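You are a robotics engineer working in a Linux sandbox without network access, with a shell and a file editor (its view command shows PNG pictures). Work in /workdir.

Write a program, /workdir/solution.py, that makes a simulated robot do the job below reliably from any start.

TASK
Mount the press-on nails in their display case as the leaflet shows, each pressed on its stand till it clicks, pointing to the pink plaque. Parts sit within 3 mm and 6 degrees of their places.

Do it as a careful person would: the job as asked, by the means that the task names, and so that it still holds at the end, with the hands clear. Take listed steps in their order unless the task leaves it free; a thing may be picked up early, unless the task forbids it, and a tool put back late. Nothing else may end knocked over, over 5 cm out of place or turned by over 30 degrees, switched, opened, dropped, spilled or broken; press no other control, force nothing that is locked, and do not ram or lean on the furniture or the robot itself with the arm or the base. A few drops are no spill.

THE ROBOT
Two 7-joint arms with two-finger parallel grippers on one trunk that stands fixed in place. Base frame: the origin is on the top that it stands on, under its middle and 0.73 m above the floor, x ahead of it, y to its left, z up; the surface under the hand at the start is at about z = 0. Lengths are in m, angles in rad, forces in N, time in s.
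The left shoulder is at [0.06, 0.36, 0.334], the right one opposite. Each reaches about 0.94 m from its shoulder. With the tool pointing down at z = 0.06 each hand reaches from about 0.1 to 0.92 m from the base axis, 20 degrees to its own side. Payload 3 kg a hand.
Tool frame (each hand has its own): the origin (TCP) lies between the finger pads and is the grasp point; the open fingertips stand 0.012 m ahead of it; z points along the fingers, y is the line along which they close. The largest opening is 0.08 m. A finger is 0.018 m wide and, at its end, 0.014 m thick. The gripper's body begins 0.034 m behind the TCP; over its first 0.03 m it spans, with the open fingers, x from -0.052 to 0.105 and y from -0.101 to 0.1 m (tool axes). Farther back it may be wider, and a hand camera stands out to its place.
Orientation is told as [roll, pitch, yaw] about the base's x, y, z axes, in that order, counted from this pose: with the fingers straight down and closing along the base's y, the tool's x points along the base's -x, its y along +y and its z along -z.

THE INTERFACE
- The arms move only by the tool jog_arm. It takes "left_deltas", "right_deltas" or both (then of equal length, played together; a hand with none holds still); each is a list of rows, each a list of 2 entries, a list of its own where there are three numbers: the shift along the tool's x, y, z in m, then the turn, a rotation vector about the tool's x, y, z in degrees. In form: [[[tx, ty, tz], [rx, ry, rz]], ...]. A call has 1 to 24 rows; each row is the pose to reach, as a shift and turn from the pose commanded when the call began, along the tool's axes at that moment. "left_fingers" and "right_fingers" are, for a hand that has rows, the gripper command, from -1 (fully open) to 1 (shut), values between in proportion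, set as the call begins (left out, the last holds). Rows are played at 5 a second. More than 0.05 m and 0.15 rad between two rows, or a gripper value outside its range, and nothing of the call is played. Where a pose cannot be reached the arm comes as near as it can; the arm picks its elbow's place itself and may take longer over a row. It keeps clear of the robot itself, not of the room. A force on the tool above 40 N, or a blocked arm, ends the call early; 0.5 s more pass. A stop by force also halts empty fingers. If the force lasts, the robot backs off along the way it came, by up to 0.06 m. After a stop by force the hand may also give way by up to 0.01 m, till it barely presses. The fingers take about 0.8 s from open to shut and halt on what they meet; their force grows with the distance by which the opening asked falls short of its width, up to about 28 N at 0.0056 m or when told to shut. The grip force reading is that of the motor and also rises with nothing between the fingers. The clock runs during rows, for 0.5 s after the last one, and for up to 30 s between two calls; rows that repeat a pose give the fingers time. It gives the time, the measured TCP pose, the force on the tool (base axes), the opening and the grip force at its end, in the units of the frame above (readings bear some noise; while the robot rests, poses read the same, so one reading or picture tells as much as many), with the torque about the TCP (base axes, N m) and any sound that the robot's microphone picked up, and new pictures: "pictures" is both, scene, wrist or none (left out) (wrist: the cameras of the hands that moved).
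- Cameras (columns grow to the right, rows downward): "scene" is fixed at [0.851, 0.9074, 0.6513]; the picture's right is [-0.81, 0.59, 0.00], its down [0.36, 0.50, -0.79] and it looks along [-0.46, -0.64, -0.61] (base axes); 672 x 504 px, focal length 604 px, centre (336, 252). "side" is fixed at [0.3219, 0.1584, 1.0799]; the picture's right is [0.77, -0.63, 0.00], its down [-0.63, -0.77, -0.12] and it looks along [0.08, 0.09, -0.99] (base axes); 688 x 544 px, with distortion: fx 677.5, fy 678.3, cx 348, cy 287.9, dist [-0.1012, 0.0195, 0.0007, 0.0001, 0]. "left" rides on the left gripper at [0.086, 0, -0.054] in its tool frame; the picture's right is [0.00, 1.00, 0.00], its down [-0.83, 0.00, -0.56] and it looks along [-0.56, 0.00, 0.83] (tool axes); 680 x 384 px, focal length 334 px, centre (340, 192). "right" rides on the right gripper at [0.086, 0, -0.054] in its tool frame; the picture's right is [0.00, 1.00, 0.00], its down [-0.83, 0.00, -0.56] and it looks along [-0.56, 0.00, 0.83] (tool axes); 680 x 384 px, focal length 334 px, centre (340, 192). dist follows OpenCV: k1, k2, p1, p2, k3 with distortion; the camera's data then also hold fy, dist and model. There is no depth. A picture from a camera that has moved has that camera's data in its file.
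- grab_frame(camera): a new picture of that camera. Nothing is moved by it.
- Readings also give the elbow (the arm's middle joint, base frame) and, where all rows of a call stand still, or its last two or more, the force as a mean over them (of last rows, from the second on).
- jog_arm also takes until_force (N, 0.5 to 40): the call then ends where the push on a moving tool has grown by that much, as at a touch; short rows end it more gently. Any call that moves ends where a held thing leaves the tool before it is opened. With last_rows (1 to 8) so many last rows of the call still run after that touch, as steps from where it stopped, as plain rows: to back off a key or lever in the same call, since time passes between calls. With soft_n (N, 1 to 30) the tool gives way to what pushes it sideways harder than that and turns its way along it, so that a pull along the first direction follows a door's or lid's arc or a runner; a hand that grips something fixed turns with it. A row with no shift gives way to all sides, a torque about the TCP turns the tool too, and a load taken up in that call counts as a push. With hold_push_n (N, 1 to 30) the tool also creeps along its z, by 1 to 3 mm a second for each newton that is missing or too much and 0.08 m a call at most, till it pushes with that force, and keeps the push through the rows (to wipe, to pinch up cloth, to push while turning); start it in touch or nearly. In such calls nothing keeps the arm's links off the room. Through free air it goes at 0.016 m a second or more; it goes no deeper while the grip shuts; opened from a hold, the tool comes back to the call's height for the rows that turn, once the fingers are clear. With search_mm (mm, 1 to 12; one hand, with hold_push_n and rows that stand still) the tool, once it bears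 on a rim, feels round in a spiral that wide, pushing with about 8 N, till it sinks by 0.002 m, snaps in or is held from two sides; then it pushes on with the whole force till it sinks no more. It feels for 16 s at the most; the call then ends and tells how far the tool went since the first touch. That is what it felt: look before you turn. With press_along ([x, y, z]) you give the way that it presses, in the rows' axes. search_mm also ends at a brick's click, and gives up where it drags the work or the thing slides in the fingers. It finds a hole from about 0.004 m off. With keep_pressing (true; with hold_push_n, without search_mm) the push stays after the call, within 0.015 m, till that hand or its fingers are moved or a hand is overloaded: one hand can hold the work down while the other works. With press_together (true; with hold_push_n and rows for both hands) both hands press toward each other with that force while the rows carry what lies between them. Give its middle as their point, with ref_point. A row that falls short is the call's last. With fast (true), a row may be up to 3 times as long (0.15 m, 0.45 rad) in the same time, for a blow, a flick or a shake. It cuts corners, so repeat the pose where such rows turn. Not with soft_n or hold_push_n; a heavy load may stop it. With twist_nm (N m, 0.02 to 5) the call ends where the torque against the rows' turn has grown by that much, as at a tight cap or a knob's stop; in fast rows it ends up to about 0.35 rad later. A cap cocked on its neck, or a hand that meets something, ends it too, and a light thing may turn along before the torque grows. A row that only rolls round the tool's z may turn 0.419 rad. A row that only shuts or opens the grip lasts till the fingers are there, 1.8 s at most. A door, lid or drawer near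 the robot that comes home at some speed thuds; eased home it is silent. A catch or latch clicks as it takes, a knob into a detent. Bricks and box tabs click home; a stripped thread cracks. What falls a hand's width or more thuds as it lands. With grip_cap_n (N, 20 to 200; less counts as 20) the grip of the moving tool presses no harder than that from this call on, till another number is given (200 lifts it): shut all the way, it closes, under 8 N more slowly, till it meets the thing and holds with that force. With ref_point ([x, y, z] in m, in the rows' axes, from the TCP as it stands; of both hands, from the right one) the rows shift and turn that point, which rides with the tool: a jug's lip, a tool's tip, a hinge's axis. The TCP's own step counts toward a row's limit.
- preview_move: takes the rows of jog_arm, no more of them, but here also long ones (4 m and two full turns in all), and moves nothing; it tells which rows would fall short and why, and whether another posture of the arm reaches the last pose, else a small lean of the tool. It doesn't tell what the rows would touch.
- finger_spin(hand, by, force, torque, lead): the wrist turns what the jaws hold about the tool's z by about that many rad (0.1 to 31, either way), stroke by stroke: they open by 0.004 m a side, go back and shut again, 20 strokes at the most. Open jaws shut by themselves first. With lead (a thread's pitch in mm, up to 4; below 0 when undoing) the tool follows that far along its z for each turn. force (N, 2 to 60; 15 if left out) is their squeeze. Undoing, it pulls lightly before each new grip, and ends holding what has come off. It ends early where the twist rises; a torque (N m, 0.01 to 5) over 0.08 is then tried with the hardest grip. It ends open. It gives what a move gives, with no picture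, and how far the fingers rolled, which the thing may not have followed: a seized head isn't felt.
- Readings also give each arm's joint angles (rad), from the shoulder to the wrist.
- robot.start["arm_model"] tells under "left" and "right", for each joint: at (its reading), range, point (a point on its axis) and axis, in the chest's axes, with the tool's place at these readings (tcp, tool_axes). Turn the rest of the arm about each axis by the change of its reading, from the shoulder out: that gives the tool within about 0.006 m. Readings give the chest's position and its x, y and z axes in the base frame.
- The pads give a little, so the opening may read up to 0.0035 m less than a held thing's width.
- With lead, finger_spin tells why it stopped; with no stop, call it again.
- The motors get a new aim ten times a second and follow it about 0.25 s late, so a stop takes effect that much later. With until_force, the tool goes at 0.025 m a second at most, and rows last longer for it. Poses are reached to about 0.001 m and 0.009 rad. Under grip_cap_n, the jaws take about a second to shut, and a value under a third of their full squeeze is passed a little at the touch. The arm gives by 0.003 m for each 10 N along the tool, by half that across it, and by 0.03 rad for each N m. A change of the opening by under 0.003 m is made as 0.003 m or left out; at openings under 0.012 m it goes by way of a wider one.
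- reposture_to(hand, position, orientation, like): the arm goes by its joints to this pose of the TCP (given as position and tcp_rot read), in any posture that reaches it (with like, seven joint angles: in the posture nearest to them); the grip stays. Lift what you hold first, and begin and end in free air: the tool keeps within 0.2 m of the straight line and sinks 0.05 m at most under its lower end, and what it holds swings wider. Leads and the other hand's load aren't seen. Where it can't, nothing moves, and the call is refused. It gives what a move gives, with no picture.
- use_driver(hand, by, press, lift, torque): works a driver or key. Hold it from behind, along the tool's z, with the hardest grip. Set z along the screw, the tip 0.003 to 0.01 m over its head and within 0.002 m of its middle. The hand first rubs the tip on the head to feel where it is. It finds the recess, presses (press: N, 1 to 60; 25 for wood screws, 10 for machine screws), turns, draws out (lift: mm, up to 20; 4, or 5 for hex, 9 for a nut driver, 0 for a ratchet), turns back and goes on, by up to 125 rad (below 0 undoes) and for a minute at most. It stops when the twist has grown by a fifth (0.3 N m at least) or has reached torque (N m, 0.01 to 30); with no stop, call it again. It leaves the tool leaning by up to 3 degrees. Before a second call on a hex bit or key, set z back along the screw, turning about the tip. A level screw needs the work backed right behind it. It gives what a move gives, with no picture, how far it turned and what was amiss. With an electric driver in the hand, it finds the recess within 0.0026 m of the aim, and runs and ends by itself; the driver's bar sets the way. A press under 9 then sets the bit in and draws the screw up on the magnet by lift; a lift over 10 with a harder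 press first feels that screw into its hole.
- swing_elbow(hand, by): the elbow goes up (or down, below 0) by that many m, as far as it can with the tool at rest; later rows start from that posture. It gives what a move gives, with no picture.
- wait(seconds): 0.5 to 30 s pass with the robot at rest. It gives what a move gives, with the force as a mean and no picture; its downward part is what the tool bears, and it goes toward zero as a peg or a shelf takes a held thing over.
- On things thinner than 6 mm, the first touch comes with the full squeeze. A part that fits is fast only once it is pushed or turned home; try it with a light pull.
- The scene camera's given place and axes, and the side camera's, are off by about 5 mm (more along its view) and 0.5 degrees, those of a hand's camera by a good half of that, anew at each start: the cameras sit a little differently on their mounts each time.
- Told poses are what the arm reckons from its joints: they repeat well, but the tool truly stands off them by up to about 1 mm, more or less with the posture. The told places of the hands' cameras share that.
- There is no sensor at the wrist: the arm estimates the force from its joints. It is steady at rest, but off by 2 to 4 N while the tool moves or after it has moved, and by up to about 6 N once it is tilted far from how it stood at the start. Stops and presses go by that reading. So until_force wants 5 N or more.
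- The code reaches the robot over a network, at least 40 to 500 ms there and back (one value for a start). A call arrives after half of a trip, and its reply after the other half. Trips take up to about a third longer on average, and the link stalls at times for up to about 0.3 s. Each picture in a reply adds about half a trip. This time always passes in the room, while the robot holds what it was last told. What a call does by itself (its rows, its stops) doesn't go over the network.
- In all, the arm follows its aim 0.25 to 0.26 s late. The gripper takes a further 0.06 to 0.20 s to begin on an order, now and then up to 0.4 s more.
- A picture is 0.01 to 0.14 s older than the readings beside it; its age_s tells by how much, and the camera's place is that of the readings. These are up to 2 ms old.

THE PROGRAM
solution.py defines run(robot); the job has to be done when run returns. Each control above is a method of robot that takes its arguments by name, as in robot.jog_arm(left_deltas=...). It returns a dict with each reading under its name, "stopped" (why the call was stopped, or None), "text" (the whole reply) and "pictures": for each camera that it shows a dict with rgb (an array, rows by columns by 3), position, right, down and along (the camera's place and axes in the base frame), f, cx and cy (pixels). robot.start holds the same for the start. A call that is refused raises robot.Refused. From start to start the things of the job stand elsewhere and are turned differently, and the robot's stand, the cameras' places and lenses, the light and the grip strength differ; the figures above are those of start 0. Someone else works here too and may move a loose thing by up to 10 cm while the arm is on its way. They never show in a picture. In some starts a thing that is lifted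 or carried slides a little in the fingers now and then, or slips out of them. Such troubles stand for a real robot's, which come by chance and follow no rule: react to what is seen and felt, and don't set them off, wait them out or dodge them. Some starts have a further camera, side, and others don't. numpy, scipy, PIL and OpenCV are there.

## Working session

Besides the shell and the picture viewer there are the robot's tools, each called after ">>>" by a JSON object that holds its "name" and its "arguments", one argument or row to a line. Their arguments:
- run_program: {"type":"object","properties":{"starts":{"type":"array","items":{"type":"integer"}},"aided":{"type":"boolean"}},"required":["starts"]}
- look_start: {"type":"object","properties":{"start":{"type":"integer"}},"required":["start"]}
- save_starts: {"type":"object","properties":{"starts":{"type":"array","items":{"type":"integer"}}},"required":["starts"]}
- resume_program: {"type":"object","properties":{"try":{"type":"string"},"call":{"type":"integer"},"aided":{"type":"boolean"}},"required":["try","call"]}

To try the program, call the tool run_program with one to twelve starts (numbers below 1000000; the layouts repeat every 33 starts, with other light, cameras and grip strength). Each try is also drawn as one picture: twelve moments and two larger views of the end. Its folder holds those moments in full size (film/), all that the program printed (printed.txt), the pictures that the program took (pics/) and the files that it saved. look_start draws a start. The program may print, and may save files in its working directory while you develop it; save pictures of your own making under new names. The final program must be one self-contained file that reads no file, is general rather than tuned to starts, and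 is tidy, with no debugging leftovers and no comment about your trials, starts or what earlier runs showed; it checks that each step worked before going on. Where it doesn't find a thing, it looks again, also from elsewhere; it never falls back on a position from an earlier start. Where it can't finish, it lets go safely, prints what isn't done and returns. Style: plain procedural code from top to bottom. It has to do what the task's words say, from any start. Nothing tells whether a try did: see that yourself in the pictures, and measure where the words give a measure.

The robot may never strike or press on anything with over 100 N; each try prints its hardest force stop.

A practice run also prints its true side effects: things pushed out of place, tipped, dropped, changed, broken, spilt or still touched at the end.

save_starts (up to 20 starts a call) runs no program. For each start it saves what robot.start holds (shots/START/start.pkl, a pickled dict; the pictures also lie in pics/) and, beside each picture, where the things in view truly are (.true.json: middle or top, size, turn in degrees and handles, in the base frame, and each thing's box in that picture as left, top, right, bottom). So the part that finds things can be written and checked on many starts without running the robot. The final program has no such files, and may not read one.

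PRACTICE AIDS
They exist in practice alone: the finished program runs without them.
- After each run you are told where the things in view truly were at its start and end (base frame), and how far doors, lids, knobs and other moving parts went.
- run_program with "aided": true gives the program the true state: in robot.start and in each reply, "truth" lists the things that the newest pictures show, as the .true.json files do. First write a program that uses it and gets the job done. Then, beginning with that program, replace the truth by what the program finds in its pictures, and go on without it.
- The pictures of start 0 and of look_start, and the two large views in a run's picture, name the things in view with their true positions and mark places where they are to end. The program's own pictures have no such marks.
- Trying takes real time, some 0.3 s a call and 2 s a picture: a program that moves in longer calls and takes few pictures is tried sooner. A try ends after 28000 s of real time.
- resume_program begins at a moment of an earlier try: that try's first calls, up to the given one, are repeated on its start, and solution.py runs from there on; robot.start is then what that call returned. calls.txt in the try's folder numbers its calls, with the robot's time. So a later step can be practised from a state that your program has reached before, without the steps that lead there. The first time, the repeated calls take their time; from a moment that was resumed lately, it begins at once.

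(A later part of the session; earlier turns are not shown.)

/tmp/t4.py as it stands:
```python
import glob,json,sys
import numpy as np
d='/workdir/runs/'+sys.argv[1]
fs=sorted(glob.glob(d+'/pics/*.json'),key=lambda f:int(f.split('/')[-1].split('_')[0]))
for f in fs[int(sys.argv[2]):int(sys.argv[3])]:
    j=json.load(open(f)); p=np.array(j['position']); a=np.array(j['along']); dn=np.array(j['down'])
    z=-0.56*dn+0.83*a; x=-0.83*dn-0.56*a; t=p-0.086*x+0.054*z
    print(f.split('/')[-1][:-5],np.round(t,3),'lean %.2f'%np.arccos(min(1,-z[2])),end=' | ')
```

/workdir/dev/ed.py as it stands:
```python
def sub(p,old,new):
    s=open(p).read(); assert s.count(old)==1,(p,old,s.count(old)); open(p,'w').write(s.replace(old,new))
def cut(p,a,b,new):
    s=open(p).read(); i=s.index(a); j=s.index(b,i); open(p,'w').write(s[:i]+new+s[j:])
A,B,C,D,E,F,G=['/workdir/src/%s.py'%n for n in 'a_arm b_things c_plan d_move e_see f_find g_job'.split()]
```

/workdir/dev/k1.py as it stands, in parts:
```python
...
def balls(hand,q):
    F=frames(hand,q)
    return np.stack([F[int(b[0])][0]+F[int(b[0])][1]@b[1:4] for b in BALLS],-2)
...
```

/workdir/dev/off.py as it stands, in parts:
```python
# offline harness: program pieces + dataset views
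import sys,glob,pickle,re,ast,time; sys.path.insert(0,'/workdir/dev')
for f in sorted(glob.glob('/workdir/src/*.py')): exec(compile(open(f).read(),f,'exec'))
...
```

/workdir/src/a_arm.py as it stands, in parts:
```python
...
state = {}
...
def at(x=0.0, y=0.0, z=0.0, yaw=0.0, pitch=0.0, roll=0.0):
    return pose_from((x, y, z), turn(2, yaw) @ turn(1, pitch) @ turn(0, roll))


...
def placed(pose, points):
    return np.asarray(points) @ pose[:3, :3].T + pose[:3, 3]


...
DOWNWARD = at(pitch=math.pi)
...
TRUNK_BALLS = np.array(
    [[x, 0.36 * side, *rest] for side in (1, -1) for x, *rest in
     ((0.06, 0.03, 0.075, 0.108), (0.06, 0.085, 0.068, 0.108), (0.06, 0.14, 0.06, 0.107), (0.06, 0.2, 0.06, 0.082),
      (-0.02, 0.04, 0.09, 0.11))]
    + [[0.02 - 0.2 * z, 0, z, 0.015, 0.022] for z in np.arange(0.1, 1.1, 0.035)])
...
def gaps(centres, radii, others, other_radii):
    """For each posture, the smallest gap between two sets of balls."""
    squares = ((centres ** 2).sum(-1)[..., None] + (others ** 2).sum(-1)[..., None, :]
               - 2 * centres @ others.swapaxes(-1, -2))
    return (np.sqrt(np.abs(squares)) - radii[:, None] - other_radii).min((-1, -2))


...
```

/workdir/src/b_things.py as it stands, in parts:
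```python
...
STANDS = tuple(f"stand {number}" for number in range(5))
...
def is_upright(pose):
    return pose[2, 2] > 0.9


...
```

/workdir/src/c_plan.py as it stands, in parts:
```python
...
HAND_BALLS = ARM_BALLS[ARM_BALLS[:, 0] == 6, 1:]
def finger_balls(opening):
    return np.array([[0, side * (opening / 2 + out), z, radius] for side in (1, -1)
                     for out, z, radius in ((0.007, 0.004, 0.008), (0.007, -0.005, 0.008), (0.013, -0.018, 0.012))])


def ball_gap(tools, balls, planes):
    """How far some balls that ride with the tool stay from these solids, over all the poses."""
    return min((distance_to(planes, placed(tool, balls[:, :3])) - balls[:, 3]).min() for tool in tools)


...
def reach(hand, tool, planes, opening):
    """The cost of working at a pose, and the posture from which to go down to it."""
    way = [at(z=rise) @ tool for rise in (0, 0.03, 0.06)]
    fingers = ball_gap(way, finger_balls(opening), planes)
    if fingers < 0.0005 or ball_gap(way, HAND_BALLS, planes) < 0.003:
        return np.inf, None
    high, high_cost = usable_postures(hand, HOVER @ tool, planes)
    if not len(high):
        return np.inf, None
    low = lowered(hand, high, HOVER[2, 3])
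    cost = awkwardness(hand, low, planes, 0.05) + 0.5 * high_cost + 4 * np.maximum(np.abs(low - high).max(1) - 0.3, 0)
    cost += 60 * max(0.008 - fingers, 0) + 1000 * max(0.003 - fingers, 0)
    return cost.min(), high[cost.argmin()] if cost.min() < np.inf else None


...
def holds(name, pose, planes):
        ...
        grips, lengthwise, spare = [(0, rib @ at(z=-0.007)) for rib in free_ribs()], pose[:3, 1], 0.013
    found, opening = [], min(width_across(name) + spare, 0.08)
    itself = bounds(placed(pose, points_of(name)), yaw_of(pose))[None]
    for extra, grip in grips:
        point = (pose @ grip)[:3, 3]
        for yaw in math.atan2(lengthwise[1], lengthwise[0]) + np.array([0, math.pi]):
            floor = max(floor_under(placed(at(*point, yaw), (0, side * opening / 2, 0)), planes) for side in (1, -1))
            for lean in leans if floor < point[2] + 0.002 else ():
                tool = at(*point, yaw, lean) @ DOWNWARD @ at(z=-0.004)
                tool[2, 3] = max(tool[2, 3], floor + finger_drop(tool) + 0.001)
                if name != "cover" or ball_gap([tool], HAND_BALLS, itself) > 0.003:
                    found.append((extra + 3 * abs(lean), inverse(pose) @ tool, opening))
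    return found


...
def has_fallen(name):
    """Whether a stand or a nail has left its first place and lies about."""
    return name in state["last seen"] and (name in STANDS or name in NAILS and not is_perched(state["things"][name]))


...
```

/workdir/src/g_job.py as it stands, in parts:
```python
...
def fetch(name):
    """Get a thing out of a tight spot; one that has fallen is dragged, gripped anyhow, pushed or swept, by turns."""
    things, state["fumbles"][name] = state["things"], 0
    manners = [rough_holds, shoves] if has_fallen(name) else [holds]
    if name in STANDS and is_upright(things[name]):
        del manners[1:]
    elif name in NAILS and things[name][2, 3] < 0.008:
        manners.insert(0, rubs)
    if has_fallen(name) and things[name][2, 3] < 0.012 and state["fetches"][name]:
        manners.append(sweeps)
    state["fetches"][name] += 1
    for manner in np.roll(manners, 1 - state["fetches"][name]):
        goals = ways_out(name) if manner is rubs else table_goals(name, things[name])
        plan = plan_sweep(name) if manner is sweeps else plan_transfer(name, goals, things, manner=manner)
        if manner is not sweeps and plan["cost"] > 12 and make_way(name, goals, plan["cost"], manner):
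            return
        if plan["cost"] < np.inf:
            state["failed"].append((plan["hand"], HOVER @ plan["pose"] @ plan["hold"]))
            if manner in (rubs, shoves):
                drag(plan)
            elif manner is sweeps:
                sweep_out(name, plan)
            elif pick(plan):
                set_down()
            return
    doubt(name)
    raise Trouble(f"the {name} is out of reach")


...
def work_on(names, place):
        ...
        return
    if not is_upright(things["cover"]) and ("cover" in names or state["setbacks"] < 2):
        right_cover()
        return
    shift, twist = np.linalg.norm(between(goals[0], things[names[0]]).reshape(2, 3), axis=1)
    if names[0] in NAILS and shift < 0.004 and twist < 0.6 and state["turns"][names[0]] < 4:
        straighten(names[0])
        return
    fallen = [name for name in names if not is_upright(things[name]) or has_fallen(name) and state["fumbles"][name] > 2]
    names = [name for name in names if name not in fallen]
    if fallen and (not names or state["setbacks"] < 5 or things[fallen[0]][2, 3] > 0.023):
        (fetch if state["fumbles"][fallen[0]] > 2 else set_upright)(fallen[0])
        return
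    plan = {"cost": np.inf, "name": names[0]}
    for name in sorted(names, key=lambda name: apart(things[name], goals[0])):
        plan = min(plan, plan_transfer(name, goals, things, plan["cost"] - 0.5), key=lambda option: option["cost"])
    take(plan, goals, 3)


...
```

```bash
cd /workdir; grep -n "has_fallen" src/*.py | cut -c1-170; cat > /tmp/e1.py <<'E'
import sys; sys.path.insert(0,'/workdir/dev')
from ed import *
sub(C,'''    way = [at(z=rise) @ tool for rise in (0, 0.03, 0.06)]
    fingers = ball_gap(way, finger_balls(opening), planes)
    if fingers < 0.0005 or ball_gap(way, HAND_BALLS, planes) < 0.003:
        return np.inf, None
''','''    way, balls = [at(z=rise) @ tool for rise in (0, 0.03, 0.06)], finger_balls(opening)
    off_trunk = gaps(placed(tool, balls[:, :3]), balls[:, 3], TRUNK_BALLS[:, :3], TRUNK_BALLS[:, 4])
    fingers = min(ball_gap(way, balls, planes), off_trunk - 0.002)
    if fingers < 0.0005 or ball_gap(way, HAND_BALLS, planes) < 0.003:
        return np.inf, None
''')
sub(C,'''@ DOWNWARD @ at(z=-0.004)
''','''@ DOWNWARD @ at(z=-0.008 if lean > 1 else -0.004)
''')
sub(G,'''    if has_fallen(name) and things[name][2, 3] < 0.012 and state["fetches"][name]:''','''    if name != "cover" and things[name][2, 3] < 0.012 and state["fetches"][name]:''')
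sub(G,'''    fallen = [name for name in names if not is_upright(things[name]) or has_fallen(name) and state["fumbles"][name] > 2]
''','''    fallen = [name for name in names
              if not is_upright(things[name]) or state["fumbles"][name] > 2 and (name in STANDS or has_fallen(name))]
''')
E
python3 /tmp/e1.py; cat runs/076_start839/printed.txt | uniq -c; ls runs/076_start839; python3 /tmp/t4.py 076_start839 40 200
```

```text
src/c_plan.py:390:def has_fallen(name):
src/f_find.py:162:    elif has_fallen(name):
src/f_find.py:241:        if name in things and has_fallen(name) and apart(things[name], state["last seen"][name]) > 0.06:
src/f_find.py:255:    if not has_fallen(name):
src/g_job.py:212:    manners = [rough_holds, shoves] if has_fallen(name) else [holds]
src/g_job.py:217:    if has_fallen(name) and things[name][2, 3] < 0.012 and state["fetches"][name]:
src/g_job.py:522:    fallen = [name for name in names if not is_upright(things[name]) or has_fallen(name) and state["fumbles"][name] > 2]
      1 stand in hole 4: the stand 3 slipped out of the fingers
      1 red nail: the red slipped out of the fingers
      1 red nail: the red isn't where it was
      5 red nail: the fingers didn't get the red
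     10 red nail: the red isn't where it was
pics
printed.txt
solution.py
169_left [ 0.334 -0.063  0.207] lean 0.58 | 171_left [ 0.243 -0.127  0.207] lean 0.58 | 173_left [0.36  0.181 0.196] lean 0.58 | 176_left [0.287 0.108 0.197] lean 0.58 | 179_left [ 0.339 -0.108  0.105] lean 0.42 | 181_left [ 0.337 -0.106  0.051] lean 0.41 | 199_left [0.685 0.374 0.207] lean 0.58 | 201_left [0.601 0.289 0.207] lean 0.59 | 203_left [0.4   0.252 0.196] lean 0.59 | 206_left [0.342 0.162 0.196] lean 0.58 | 209_left [0.5   0.421 0.115] lean 0.25 | 211_left [0.5  0.42 0.06] lean 0.25 | 218_left [0.369 0.206 0.128] lean 0.25 | 220_left [0.371 0.208 0.063] lean 0.25 | 227_left [0.369 0.208 0.129] lean 0.25 | 231_left [0.609 0.31  0.115] lean 0.00 | 233_left [0.611 0.311 0.06 ] lean 0.00 | 240_left [0.395 0.236 0.128] lean 0.00 | 243_left [0.394 0.235 0.062] lean 0.00 | 250_left [0.394 0.235 0.129] lean 0.00 | 256_right [0.215 0.027 0.121] lean 0.00 | 258_right [0.216 0.027 0.051] lean 0.00 | 268_left [0.296 0.071 0.206] lean 0.58 | 271_left [0.206 0.006 0.207] lean 0.58 | 273_left [0.4   0.25  0.196] lean 0.59 | 275_left [0.34  0.161 0.196] lean 0.58 | 281_right [0.205 0.037 0.12 ] lean 0.45 | 283_right [0.202 0.036 0.05 ] lean 0.44 | 289_left [0.252 0.089 0.207] lean 0.58 | 291_left [0.168 0.004 0.207] lean 0.58 | 293_left [0.282 0.081 0.207] lean 0.58 | 295_left [0.192 0.016 0.206] lean 0.58 | 297_left [0.4   0.249 0.196] lean 0.58 | 299_left [0.34  0.161 0.195] lean 0.58 | 306_right [0.203 0.037 0.117] lean 0.00 | 308_right [0.203 0.037 0.047] lean 0.00 | 317_left [0.252 0.085 0.207] lean 0.58 | 319_left [0.166 0.001 0.206] lean 0.58 | 322_left [0.279 0.102 0.207] lean 0.58 | 324_left [0.194 0.018 0.206] lean 0.58 | 326_left [0.399 0.249 0.195] lean 0.58 | 328_left [0.34  0.161 0.196] lean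 0.58 | 333_right [0.207 0.039 0.117] lean 0.00 | 335_right [0.207 0.039 0.047] lean 0.00 | 345_left [0.253 0.084 0.207] lean 0.58 | 347_left [ 0.169 -0.     0.207] lean 0.58 | 349_left [0.283 0.104 0.207] lean 0.58 | 351_left [0.198 0.019 0.207] lean 0.58 | 353_left [0.399 0.249 0.195] lean 0.59 | 355_left [0.34  0.16  0.196] lean 0.58 | 359_left [0.202 0.043 0.116] lean 0.30 | 361_left [0.198 0.041 0.046] lean 0.30 | 372_left [0.193 0.05  0.207] lean 0.58 | 374_left [ 0.148 -0.035  0.207] lean 0.59 | 376_left [0.282 0.084 0.207] lean 0.59 | 378_left [0.192 0.019 0.207] lean 0.58 | 381_left [0.4   0.249 0.195] lean 0.58 | 383_left [0.34  0.161 0.196] lean 0.58 | 388_right [0.205 0.037 0.116] lean 0.00 | 390_right [0.205 0.036 0.046] lean 0.00 | 398_left [0.255 0.087 0.207] lean 0.58 | 401_left [0.17  0.002 0.207] lean 0.58 | 403_left [0.282 0.1   0.207] lean 0.58 | 405_left [0.197 0.015 0.206] lean 0.58 | 407_left [0.4   0.249 0.196] lean 0.59 | 409_left [0.341 0.161 0.196] lean 0.58 | 415_right [0.206 0.036 0.116] lean 0.00 | 417_right [0.206 0.036 0.046] lean 0.00 | 427_left [0.253 0.085 0.207] lean 0.58 | 429_left [0.169 0.001 0.206] lean 0.58 | 431_left [0.283 0.1   0.207] lean 0.59 | 433_left [0.198 0.015 0.206] lean 0.58 | 435_left [0.399 0.248 0.196] lean 0.58 | 437_left [0.34  0.161 0.196] lean 0.58 | 440_left [0.206 0.038 0.119] lean 0.00 | 442_left [0.2   0.033 0.049] lean 0.00 | 446_left [0.194 0.051 0.206] lean 0.58 | 448_left [ 0.148 -0.033  0.206] lean 0.59 | 450_left [0.263 0.041 0.206] lean 0.58 | 453_left [ 0.159 -0.049  0.207] lean 0.59 | 456_left [0.464 0.511 0.347] lean 0.58 | 458_left [0.628 0.32  0.347] lean 0.58 | 460_left [0.41  0.117 0.347] lean 0.59 | 462_left [ 0.173 -0.042  0.346] lean 0.58 | 464_left [0.069 0.115 0.347] lean 0.58 | 466_left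 [0.272 0.333 0.347] lean 0.58 | 468_left [0.399 0.25  0.195] lean 0.59 | 470_left [0.339 0.161 0.196] lean 0.59 | 477_right [0.198 0.046 0.121] lean 0.00 | 479_right [0.2   0.045 0.052] lean 0.00 | 485_left [0.254 0.087 0.207] lean 0.58 | 487_left [0.17  0.002 0.207] lean 0.58 | 489_left [0.276 0.108 0.207] lean 0.58 | 491_left [0.191 0.023 0.207] lean 0.58 | 493_left [0.398 0.55  0.347] lean 0.58 | 495_left [0.587 0.388 0.346] lean 0.58 | 497_left [0.41  0.194 0.346] lean 0.59 | 499_left [ 0.232 -0.009  0.347] lean 0.58 | 501_left [0.07  0.116 0.346] lean 0.58 | 504_left [0.272 0.332 0.347] lean 0.58 | 506_left [0.491 0.65  0.347] lean 0.58 | 508_left [0.649 0.439 0.347] lean 0.59 | 510_left [0.45  0.241 0.347] lean 0.58 | 512_left [0.253 0.045 0.347] lean 0.58 | 514_left [0.057 0.216 0.347] lean 0.58 | 516_left [0.289 0.434 0.346] lean 0.58 | 518_left [0.359 0.18  0.195] lean 0.59 | 520_left [0.286 0.106 0.196] lean 0.59 | 526_right [0.204 0.046 0.122] lean 0.00 | 532_left [0.252 0.085 0.207] lean 0.58 | 534_left [0.168 0.001 0.207] lean 0.58 | 536_left [0.279 0.11  0.207] lean 0.58 | 538_left [0.194 0.025 0.206] lean 0.58 | 540_left [0.398 0.549 0.347] lean 0.59 | 542_left [0.589 0.387 0.347] lean 0.59 | 544_left [0.409 0.194 0.346] lean 0.58 | 546_left [ 0.231 -0.009  0.346] lean 0.58 | 548_left [0.069 0.115 0.346] lean 0.59 | 550_left [0.272 0.332 0.347] lean 0.58 | 552_left [0.491 0.65  0.346] lean 0.59 | 554_left [0.649 0.441 0.346] lean 0.59 | 556_left [0.451 0.243 0.347] lean 0.58 | 558_left [0.253 0.045 0.348] lean 0.58 | 560_left [0.057 0.216 0.347] lean 0.59 | 563_left [0.288 0.433 0.347] lean 0.58 | 565_left [0.36  0.182 0.195] lean 0.58 | 567_left [0.287 0.107 0.196] lean 0.58 | 573_right [0.204 0.046 0.122] lean 0.00 | 578_left [0.253 0.085 0.207] lean 0.58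 | 580_left [0.168 0.    0.207] lean 0.58 | 582_left [0.278 0.11  0.207] lean 0.58 | 584_left [0.193 0.026 0.206] lean 0.58 | 586_left [0.397 0.549 0.347] lean 0.59 | 588_left [0.587 0.388 0.346] lean 0.58 | 590_left [0.411 0.195 0.347] lean 0.59 | 592_left [ 0.232 -0.009  0.347] lean 0.58 | 595_left [0.07  0.116 0.346] lean 0.58 | 597_left [0.272 0.333 0.346] lean 0.58 | 599_left [0.492 0.651 0.347] lean 0.59 | 601_left [0.65  0.439 0.347] lean 0.58 | 603_left [0.451 0.242 0.347] lean 0.58 | 605_left [0.253 0.044 0.347] lean 0.59 | 607_left [0.057 0.215 0.347] lean 0.58 | 609_left [0.288 0.433 0.346] lean 0.58 | 611_left [0.36  0.181 0.196] lean 0.59 | 613_left [0.287 0.108 0.196] lean 0.58 | 619_right [0.204 0.046 0.121] lean 0.00 | 623_left [0.252 0.085 0.207] lean 0.59 | 625_left [ 0.167 -0.     0.207] lean 0.59 | 628_left [0.279 0.111 0.207] lean 0.58 | 630_left [0.194 0.026 0.207] lean 0.58 | 632_left [0.398 0.55  0.347] lean 0.58 | 634_left [0.588 0.389 0.346] lean 0.58 | 636_left [0.411 0.195 0.347] lean 0.59 | 638_left [ 0.232 -0.009  0.347] lean 0.58 | 640_left [0.07  0.116 0.346] lean 0.58 | 642_left [0.273 0.333 0.347] lean 0.58 | 644_left [0.4   0.251 0.196] lean 0.59 | 646_left [0.342 0.162 0.196] lean 0.58 | 652_right [0.198 0.045 0.121] lean 0.00 | 
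```

```bash
cd /workdir; cat dev/crop.py; cat dev/k6all.sh; cat dev/k6.py
```

```text
# crop.py run x y z half  pics... : crops round a point in the saved pictures
import sys, json, cv2, numpy as np, glob, os
run=sys.argv[1]; p=np.array(list(map(float,sys.argv[2:5]))); half=float(sys.argv[5]); ims=[]
S=int(os.environ.get('S',320))
for k in sys.argv[6:]:
    f=[f for f in glob.glob('/workdir/runs/%s/pics/%03d_*.png'%(run,int(k)))][0]
    j=json.load(open(f[:-4]+'.json')); im=cv2.imread(f)
    d=p-np.array(j['position']); z=d@j['along']; u=j['cx']+j['f']*(d@j['right'])/z; v=j['cy']+j['f']*(d@j['down'])/z
    r=j['f']*half/z; s=S/(2*r)
    c=cv2.warpAffine(im,np.array([[s,0,S/2-s*u],[0,s,S/2-s*v]]),(S,S),flags=cv2.INTER_CUBIC)
    cv2.putText(c,k,(4,14),0,0.5,(0,255,255),1); ims.append(c)
n=int(os.environ.get('C',4)); ims+=[0*ims[0]]*(-len(ims)%n)
cv2.imwrite('/tmp/v.png',np.vstack([np.hstack(ims[i:i+n]) for i in range(0,len(ims),n)]))
cd /workdir/dev; export OMP_NUM_THREADS=1
timeout 560 python3 k6.py $(seq 0 2 32) > /tmp/k6a.txt 2>&1 & timeout 560 python3 k6.py $(seq 1 2 32) > /tmp/k6b.txt 2>&1; wait; sort -n /tmp/k6a.txt /tmp/k6b.txt | cut -c1-300 | head -50
# offline: walk through the job with the planner only
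from k4 import *
def log(*a,**k):
    if a[0].startswith('base'): out.append(a[0].split()[-1])
    if a[0].startswith(('make way',)) and a[-1]: out.append('<'+' '.join(str(x) for x in a[1:])+'>')
def lean(plan): l=math.asin((plan['pose']@plan['hold'])[2,0]); return '' if abs(l)<.01 else '/%.2f'%l
def slide(plan):
    state['things'].update(moved_to(plan['name'],plan['goal'])); out.append('SLIDE %s %s%.1f'%(plan['name'],plan['hand'][0],plan['cost']))
def pick(plan,tries=0):
    n=plan['name']; th=state['things']
    if plan['cost']>4 or n=='cover' and abs(plan['hold'][0,3])>.02: out.append('%s%s%.0f%s%s'%(n[0].upper(),plan['hand'][0],plan['cost'],lean(plan),'@%.2f'%plan['hold'][0,3] if n=='cover' else ''))
    state['held']=dict(plan,tries=tries); return True
def set_down(goals=None): h=state['held']; state['things'][h['name']]=state['last seen'][h['name']]=h['goal']; state['held']=None
def install(name,place): state['placed'][name]=place; state['held']=None; note('base',state['things']['base'])
def press_on(name):
    p=plan_transfer(name,[state['things'][name]],state['things'],manner=touches); state['clicked'].add(name)
    if p['cost']>3 or p['opening']: out.append('press %s %.0f%s'%(name[0],p['cost'],lean(p)+'o'*bool(p['opening']) if 'hold' in p else ''))
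look=check_hold=lambda *a:None
import off
for k in 'log slide pick set_down install look check_hold press_on'.split(): setattr(off,k,globals()[k])
out=[]
if __name__=='__main__':
  for s in map(int,sys.argv[1:]):
    th=layout(s); state['things']=th; state['home']=dict(th); state['ribs']=ribs_from(th); out.clear(); t0=time.time(); arrange_base()
    try:
        for _ in range(50):
            if not steps_left(): break
            work_on(*steps_left()[0][1:])
        else: out.append('!!! LOOP')
    except Trouble as e: out.append('!!! '+str(e))
    print(s,state['near'][0],*out,'%.0fs'%(time.time()-t0),flush=True)
```

```bash
cd /workdir; python3 dev/crop.py 076_start839 0.205 0.04 0.003 0.04 256 258 281 283 308 335 361 390 417 442 479 526
```

```text
(no output)
```

View /tmp/v.png

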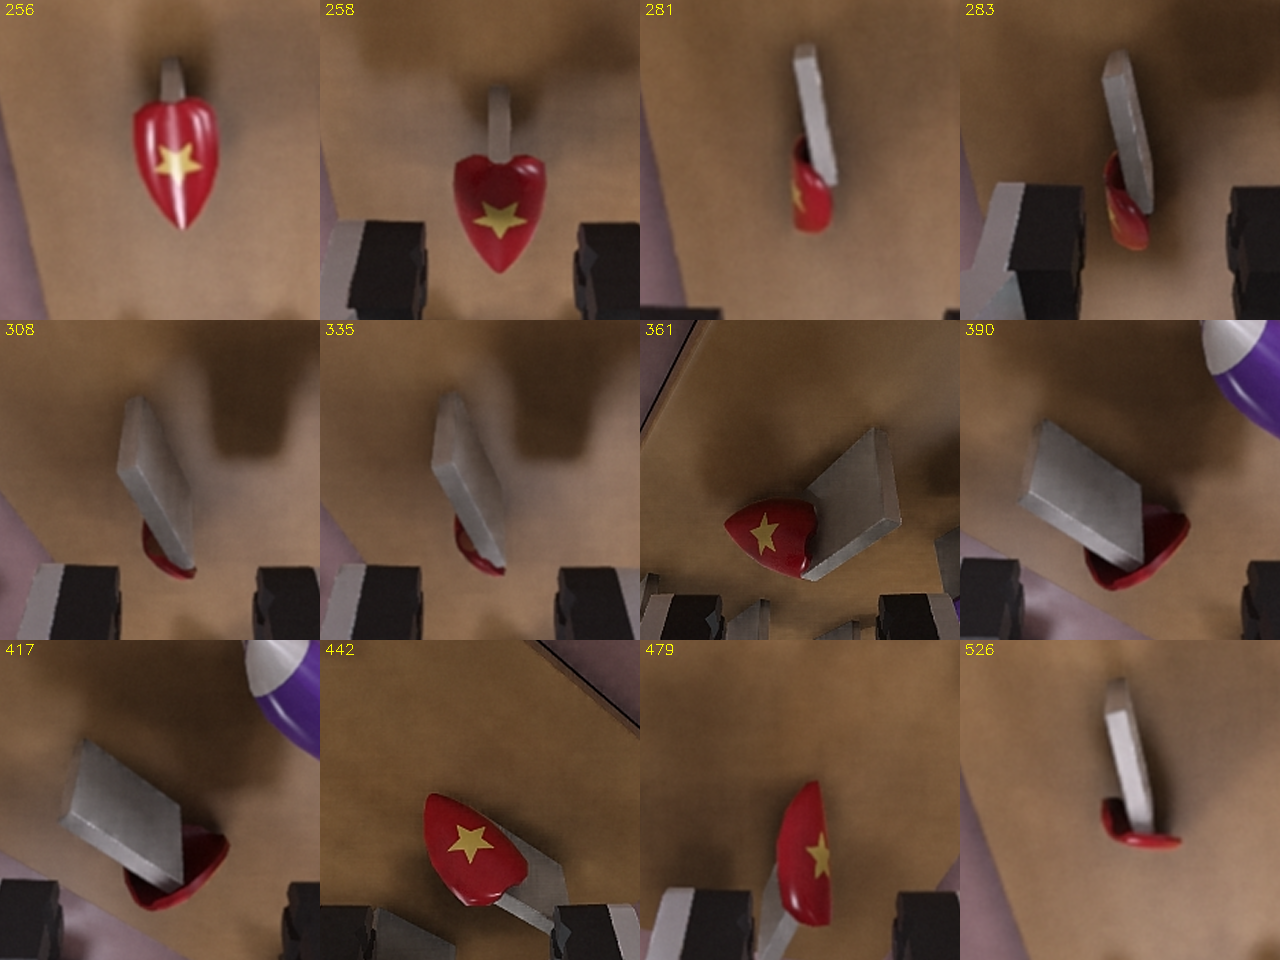

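```bash
cd /workdir; cat src/f_find.py
```

```text
# ---------------------------------------------------------------- finding things

CLOSE_FIT = (10, 6, 4, 3, 2, 2, 2)


def look(hand):
    return make_view(act("grab_frame", camera=hand)["pictures"][hand], hand)


def view_from(hand, target, distance, leans=(0.59, 0.4, 0.2), yaws=np.arange(0, 6.2, math.pi / 6)):
    """Look at a point from the handiest posture; gives a list with that view, or an empty one."""
    held = state["held"]
    planes, options = solids(without(state["things"], held and held["name"])), []
    for yaw in yaws:
        for rank, lean in enumerate(leans):
            tool = at(*target, yaw, lean) @ DOWNWARD @ at(*-placed(CAMERA, (0, 0, distance)))
            if ball_gap([tool], carried_balls(hand), planes) > 0.02:
                options += [(cost + 0.4 * rank + 0.15 * np.linalg.norm(joints - joints_of(hand)), joints)
                            for joints, cost in zip(*usable_postures(hand, tool, planes))]
    cost, joints = min(options, key=lambda option: option[0], default=(np.inf, None))
    if cost > 20:
        return []
    travel(hand, joints)
    return [look(hand)]


def learn_camera(hand):
    """Look at the fingers at several openings, over the table."""
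    for along in (0.65, 0.4, 0.15):
        if hand in state["calibrated"] or state["held"]:
            return
        views = view_from(hand, room_point(along * (1 if hand == state["near"] else 0.6), 0.05), 0.44)
        for opening in (0.012, 0.03):
            set_fingers(hand, opening)
            views.append(look(hand))
        state["mount"][hand] = CAMERA
        if calibrate(hand, views) > 0.4:
            state["calibrated"].add(hand)
        set_fingers(hand, 0.08)


def looking_hand():
    """The hand to look with, its camera ready."""
    hand = state["held"]["hand"] if state["held"] else state["near"]
    learn_camera(hand)
    if not state["held"] and width_of(hand) < 0.07:
        set_fingers(hand, 0.08)
    return hand


def looks_of(name):
    """A thing's shape as it shows close up: the cover's rim, a stand down to its hole, the base with what is in it."""
    if name == "cover":
        return COVER_RIM
    if name in STANDS and name in state["placed"]:
        return [part("gold", rings((0.011, 0.0075)))] + shape_of(name)[1:]
    if name != "base":
        return shape_of(name)
    inside = without(state["placed"], "cover")
    holes = [hole for index, hole in enumerate(shape_of(name)[3:]) if stand_in(index) is None]
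    return shape_of(name)[:3] + holes + [part(tint, placed(place, points)) for other, place in inside.items()
                                         for tint, points, _ in looks_of(other)]


def stand_in(index):
    """The stand that is seated in a hole."""
    seated = [name for name, place in state["placed"].items() if name in STANDS and apart(place, seat(index)) < 0.01]
    return seated[0] if seated else None


def note(name, pose):
    """Take down where a thing is; what is set in the base goes with it."""
    state["things"][name] = pose
    if name == "base":
        state["things"].update({other: pose @ place for other, place in state["placed"].items()})


def play_of(name, pose, shift):
    """How far a resting thing may be from where it is thought to be, as shifts and turns in its own axes."""
    if name in STANDS:
        return [shift, shift, 0.0005, 0, 0, 0] if is_upright(pose) else [0.001, shift, shift, 40 * shift, 0.05, 0]
    if name in NAILS:
        return [shift, shift, 0.0005, 0.003, 0.003, 30 * shift]
    if is_on_side(pose):
        return [shift, 0.0005, shift, 0.002, 5 * shift, 0.002]
    return [shift, shift, 0.0005, 0.002, 0.002, 5 * shift]


def rivals(name, pose):
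    """The poses for which this one is easily taken."""
    if name in NAILS and not is_perched(pose):
        return turned(pose, 2) + turned(pose @ at(pitch=math.pi), 2)
    if name in STANDS and not is_upright(pose) and pose[2, 3] > 0.023:
        return [pose, at(z=-0.004) @ pose @ at(pitch=-0.35)]
    return turned(pose, 2 if name in ("leaflet", *NAILS) else 1)


def guesses(name, views, middle, radius):
    """The likely poses of a thing near a point, in all the ways in which it may rest."""
    things, fell = state["things"], name in state["last seen"]
    shape = shape_of(name) + COVER_RIM if name == "cover" else looks_of(name)
    rests = [at(z=ON_RIB if name in NAILS else 0)]
    if name in NAILS and fell:
        rests += [at(z=0.003), at(z=0.071)]
    if name in STANDS and fell:
        rests += [LYING, at(z=0.016) @ LYING]
    if name == "cover" and fell:
        rests += TOPPLED
    found = [(score, pose, rest) for rest in rests for pose, score in search(views, shape, rest, middle, radius)]
    log("guesses", name, ["%.2f" % entry[0] for entry in found])
    if name == "leaflet":  # it stands along the wall
        found = [entry for entry in found if abs(entry[1][:3, 0] @ state["along"]) > 0.7]
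    if name == "cover":
        found = [entry for entry in found if entry[2] is max(found, key=lambda entry: entry[0])[2]]
    ground = solids({other: things[other] for other in ("leaflet", "base", "rack", "cover") if other in things})
    places = [place for _, names, place in steps_left() if name in names and name != "cover"]
    poses = [pose for place in places if fell and "base" in things
             for pose in turned(things["base"] @ place, 3 if name in state["clicked"] else 1)]
    for score, pose, rest in found:
        if score > max(0.18, 0.7 * max(entry[0] for entry in found)):
            if is_on_rib(pose) and (not fell or "rack" in things and apart(pose, things["rack"]) < 0.085):
                poses.append(pose)
            if fell and name in NAILS + STANDS:
                floor = floor_under(placed(pose, (0, 0, 0.015 * (name in STANDS))) + (0, 0, 0.04), ground)
                height = 0.003 if name in NAILS else 0 if is_upright(pose) else LYING[2, 3]
                poses.append(at(z=floor + height - pose[2, 3]) @ pose)
            elif name not in NAILS:
                poses += turned(pose, 2 if name == "base" else 1)
    return poses


def uncluttered(name, views):
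    """The views without the things that could be taken for this one or that hide it."""
    others = ["leaflet"] + (["base"] if name == "cover" else [*STANDS] if name in STANDS else [])
    others += [other for other in NAILS + STANDS if is_held(other)]
    views = hiding(views, *(other for other in others if other != name))
    for view, rib in itertools.product(views, free_ribs() if name == "white" and "rack" in state["things"] else ()):
        blank_out(view, placed(state["things"]["rack"] @ rib, RIB))
    return views


def shows_pattern(name, view, pose):
    """Only a nail's top side has a pattern; the green one's is a thin stripe, which from afar merely makes it paler."""
    middle = [[x * width_across(name) * np.interp(y, (-0.012, -0.004), (0.05, 0.25)), y, 0.002]
              for y in np.linspace(-0.012, 0.01, 23) for x in np.linspace(-1, 1, 7)]
    greenness = np.log((view["rgb"][..., 1] + 4) / (view["rgb"][..., 0] + 4))
    plain = np.maximum(greenness, view["tints"]["table"]) if name == "green" else view["tints"][shape_of(name)[0][0]]
    return np.percentile(sample(plain, project(view, placed(pose, middle))[None]), 8) < 0.25


def mistakes(name, pose):
    """How often a thing was thought to be at this place and wasn't."""
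    return min(2, sum(other == name and apart(pose, place) < 0.012 for other, place in state["mistaken"]))


def doubt(name):
    """A thing doesn't seem to be where it was thought to be."""
    if name in NAILS and is_on_rib(state["things"][name]):
        forget("rack")
    elif has_fallen(name):
        state["mistaken"].append((name, state["things"][name]))
    forget(name)


def best_fit(name, views, shape, poses, shift, reaches):
    """Fit a thing from several poses and their rivals; gives the best agreement and its pose."""
    fits = [fit(views, shape, guess, play_of(name, guess, shift), reaches)
            for pose in poses for guess in rivals(name, pose)]
    log("fits", name, ["%.2f" % agreement(views, shape, pose) for pose in fits])
    fits = [(agreement(views, shape, pose) - 0.1 * mistakes(name, pose), pose) for pose in fits]
    fits.sort(key=lambda entry: -entry[0])
    if not fits:
        return 0, None
    share, best = fits[0]
    if name in NAILS and not is_perched(best):
        face_up = all(shows_pattern(name, view, best) for view in views)
        best = next((pose for _, pose in fits if (pose[2, 2] > 0) == face_up and apart(pose, best) < 0.01), best)
    return share, best


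def find(name, views, middle, radius):
    """Look for a thing near a point in views from above."""
    things, views = state["things"], uncluttered(name, views)
    if name in STANDS and name not in state["last seen"]:
        views = hiding(views, "rack")
    least = 0.35 if name == "white" and name in state["last seen"] else 0.2
    shift, reaches = (0.03, (60, 40, 40, 25, 25, 12, 8, 5, 3)) if name == "leaflet" else (0.006, (12, 8, 5, 3, 3))
    share, pose = best_fit(name, views, looks_of(name), guesses(name, views, middle, radius), shift, reaches)
    if share > least:
        before = state["last seen"].get(name, pose)
        if name in ("rack", "cover") and is_upright(pose):
            pose = min(turned(pose, 2), key=lambda same: difference(same, before))
        elif name in NAILS and name not in state["ribs"]:
            state["ribs"][name] = min(RIBS, key=lambda rib: apart(things["rack"] @ rib, pose))
        note(name, pose)
        things.update({nail: pose @ inverse(before) @ things[nail] for nail in riders(name)})
        state["home"][name] = pose @ inverse(before) @ state["home"].get(name, before)
        log("found", name, error=(name, pose))


def missing():
    return [name for name in ("leaflet", "base", "rack", "cover", *STANDS, *NAILS) if name not in state["things"]]


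def survey(hand, offset):
    """Look over the whole table for the things whose places aren't known."""
    things, views = state["things"], []
    for along, inward in ((0.68, -0.07), (0.68, 0.18), (0.4, 0.18), (0.12, 0.18), (0.12, -0.07), (0.4, -0.07)):
        views += view_from(hand, room_point(along + offset[0], inward + offset[1]), 0.44)
    if "leaflet" not in things:
        facing = math.atan2(state["inward"][1], state["inward"][0]) + np.array([0, -0.3, 0.3])
        views += view_from(hand, room_point(0.45 + offset[0], 0.42, 0.1), 0.5, (0, -0.2, 0.2), facing)
    for name in missing():
        if name == "leaflet":
            find(name, views, room_point(0.45, 0.45), 0.25)
        elif name not in NAILS or name in state["last seen"]:
            find(name, views, room_point(0.42, 0.08), 0.56)
        elif "rack" in things:
            find(name, views, things["rack"][:3, 3], 0.09)


def find_nearby(name):
    """Look for a thing round the place where it was last seen."""
    middle = state["last seen"][name][:3, 3] * (1, 1, 0)
    views = views_round(middle, 0.3)
    if views:
        find(name, views, middle, 0.2)


def find_missing():
    """Look for what isn't known, at last everywhere and from other sides; what has strayed gets a second look."""
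    things, lost = state["things"], [name for name in missing() if name in state["last seen"]]
    for name in lost:
        find_nearby(name)
    for offset in ((0, 0), (0.1, -0.07), (-0.1, 0.05)):
        if missing():
            survey(looking_hand(), offset)
    for name in lost:
        if name in things and has_fallen(name) and apart(things[name], state["last seen"][name]) > 0.06:
            state["last seen"][name] = things.pop(name)
            find_nearby(name)
            if name not in things:
                state["mistaken"].append((name, state["last seen"][name]))
    if missing() == lost == ["cover"] and len(steps_left()) == 1:  # if it is askew on the base, it has to be felt for
        note("cover", things["base"] @ place_of("cover"))
    if missing():
        raise Trouble("can't find the " + ", ".join(missing()))


def is_hidden(name, view):
    """Whether a fallen thing lies mostly behind the ribs or the other parts, or the cover's rim on the dark base."""
    things, view = state["things"], dict(view, open=view["open"].copy())
    if not has_fallen(name):
        return name == "cover" and is_covered()
    for other in set(NAILS + STANDS) & set(things) - {name}:
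        blank_out(view, placed(things[other], points_of(other)))
    for rib in state["ribs"].values():
        blank_out(view, placed(things["rack"] @ rib, RIB))
    return sample(view["open"], project(view, placed(things[name], points_of(name)))[None]).mean() < 0.5


def confirm(name, views):
    """Fit a thing anew to one close view or two; raises Trouble if it isn't there."""
    if not views:
        raise Trouble(f"there is no way to look at the {name}")
    views = [view for view in uncluttered(name, views) if not is_hidden(name, view)]
    guess, shape = state["things"][name], looks_of(name)
    if not views:
        log("confirm", name, "hidden", error=(name, guess))
        return guess
    shift, reaches = 0.004 / len(views), (20, 12, 8, 5, 3, 3, 2, 2, 2)[2 * len(views) - 2:]
    share, pose = best_fit(name, views, shape, [guess], shift, reaches)
    if name == "base" and len(views) == 1:
        rival_share, rival = best_fit(name, views, shape, [guess @ at(PITCH), guess @ at(-PITCH)], shift, reaches)
        pose = rival if rival_share > share + 0.12 else pose
    share = agreement(views[-1:], shape[2:] if name == "cover" and len(views) > 1 else shape, pose)
    log("confirm", name, "agreement %.2f" % share, "moved", between(guess, pose), error=(name, pose))
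    hard_to_see = name in state["last seen"] or is_held("cover")
    if share < (0.28 if not hard_to_see else 0.11 if name == "base" else 0.15):
        doubt(name)
        raise Trouble(f"the {name} isn't where it was")
    note(name, pose)
    return pose


def sits_askew(name, view, guess, level_share):
    """Whether the held nail fits the picture better when it is tilted about its edges."""
    edge = at(0, 0.002, -0.003)
    shape = [part(tint, placed(inverse(edge), points)) for tint, points, _ in shape_of(name)]
    play = [0.0003, 0.001, 0.001, 0.15, 0.15, 0.05]
    fits = [fit([view], shape, guess @ edge @ at(pitch=pitch, roll=roll), play, CLOSE_FIT)
            for pitch, roll in ((0, 0), (0.3, 0), (-0.3, 0), (0, 0.3), (0, -0.3))]
    shares = [agreement([view], shape, pose) for pose in fits]
    tilt = np.linalg.norm(between(guess, fits[np.argmax(shares)])[3:5])
    log("askew?", "%.2f tilt %.2f width change %.2f" % (max(shares), tilt, 1000 * (view["width"] - state["held"]["width"])))
    return max(shares) > max(level_share + 0.04, 0.24) and tilt > (0.2 if max(shares) > 0.38 else 0.28)


def check_hold(view):
    """See how the held thing sits in the fingers: it may have slid, or swung unless it is held by its ends."""
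    held, view = state["held"], dict(view, open=view["open nearby"])
    name, guess = held["name"], view["tool"] @ inverse(held["as taken"])
    steady = name in STANDS or by_ends(name, held["hold"])
    play = ([0.0003, 0.0002, 0.003, 0.005, 0.005, 0] if steady else
            [0.003, 0.0003, 0.003, 0.002, 0.05, 0.005] if name == "cover" else
            [0.0003, 0.0008, 0.002, 0.02, 0.01, 0.05])
    fits = [fit([view], looks_of(name), at(z=-sunk) @ guess, play, CLOSE_FIT) for sunk in (0, 0.005, 0.01, 0.015)]
    shares = [agreement([view], looks_of(name), pose) for pose in fits]
    pose = fits[np.argmax(shares - 0.03 * np.arange(4))]
    log("in hand", name, "agreement %.2f %.2f" % (shares[0], max(shares[1:])), "moved", between(guess, pose), error=(name, pose))
    changed = abs(view["width"] - held["width"]) > 0.00025
    unlike = max(shares) < 0.12 and name != "white" and not is_perched(held["rest"])
    askew = name in NAILS and not steady and (changed or unlike or sits_askew(name, view, guess, max(shares)))
    dangling = name in STANDS and max(shares) > 0.25 and pose[2, 3] < guess[2, 3] - 0.007
    if (askew or dangling) and state["askew"][name] < 2:
        state["askew"][name] += 1
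        held["tries"] = 0
        raise Trouble(f"the {name} sits badly in the fingers")
    if max(shares) > 0.25 and (name == "cover" or pose[2, 3] < guess[2, 3] + 0.0012):
        held["hold"] = inverse(pose) @ view["tool"]
        state["things"][name] = pose
    elif name == "cover":
        raise Trouble("the cover has shifted in the fingers")


def views_round(point, distance):
    """Two views of a point from above, from different sides."""
    hand, aside = looking_hand(), 0.2 * distance * state["along"]
    return view_from(hand, point + aside, distance) + view_from(hand, point - aside, distance)


def views_across(point, distance):
    """Slanting views from the base's front and back, in which the nails stand out against the table."""
    hand, yaws = looking_hand(), yaw_of(state["things"]["base"]) + np.array([0, 0.4, -0.4, 0.8, -0.8])
    views = [view for side in (1, -1)
             for view in view_from(hand, point, distance, (-0.2, 0, 0.2), yaws + side * math.pi / 2)]
    return views or views_round(point, distance)


def shows_stray_gold(pose, views):
    """Whether gold shows round a stand's place, as it does when the stand has toppled with its foot in the hole."""
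    ring = placed(pose, rings((0.02, 0.016)))[None]
    return any(from_above([view], "gold", ring).sum() > 0.8 for view in hiding(views, *STANDS))


def fit_placed(name, views):
    """How clearly the pictures show a part near where it was set, its pose, and whether that is its place."""
    expected, shape = state["things"][name], looks_of(name)
    pose = fit(views, shape, expected, [0.003, 0.003, 0.0003, 0.005, 0.005, 0.3 * (name in NAILS)], CLOSE_FIT)
    share, off = agreement(views, shape, pose), between(expected, pose)
    log("placed", name, "agreement %.2f" % share, off, error=(name, expected))
    if name in STANDS and share < 0.55 and shows_stray_gold(expected, views):
        share = 0
    straight = abs(off[5]) < min(0.1, 0.05 + 0.015 * state["turns"][name] + (name not in state["clicked"]))
    return share, pose, share > 0.22 and np.linalg.norm(off[:2]) < 0.003 and straight


def check_placed(name, views):
    """Make sure that a part sits in its place; in case of doubt, look again from close by."""
    first = fit_placed(name, views)
    if first[2]:
        return
    views = (views_across if name in NAILS else views_round)(state["things"][name][:3, 3], 0.2)
    confirm("base", views)
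    second = fit_placed(name, views)
    if not second[2]:
        forget(name)
        share, pose, _ = max(first, second, key=lambda found: found[0])
        if share > (0.22 if name in state["clicked"] else 0.28 if name in NAILS else 0.4):
            note(name, pose)
        raise Trouble(f"the {name} isn't in its place")


def inspect_base():
    """Make sure that everything that was set in the base is still there."""
    views = views_round(placed(state["things"]["base"], (0, 0, 0.03)), 0.26)
    confirm("base", views)
    for index, nail in enumerate(NAILS):
        if stand_in(index):
            check_placed(nail if nail in state["placed"] else stand_in(index), views)
    state["inspected"] = True
```

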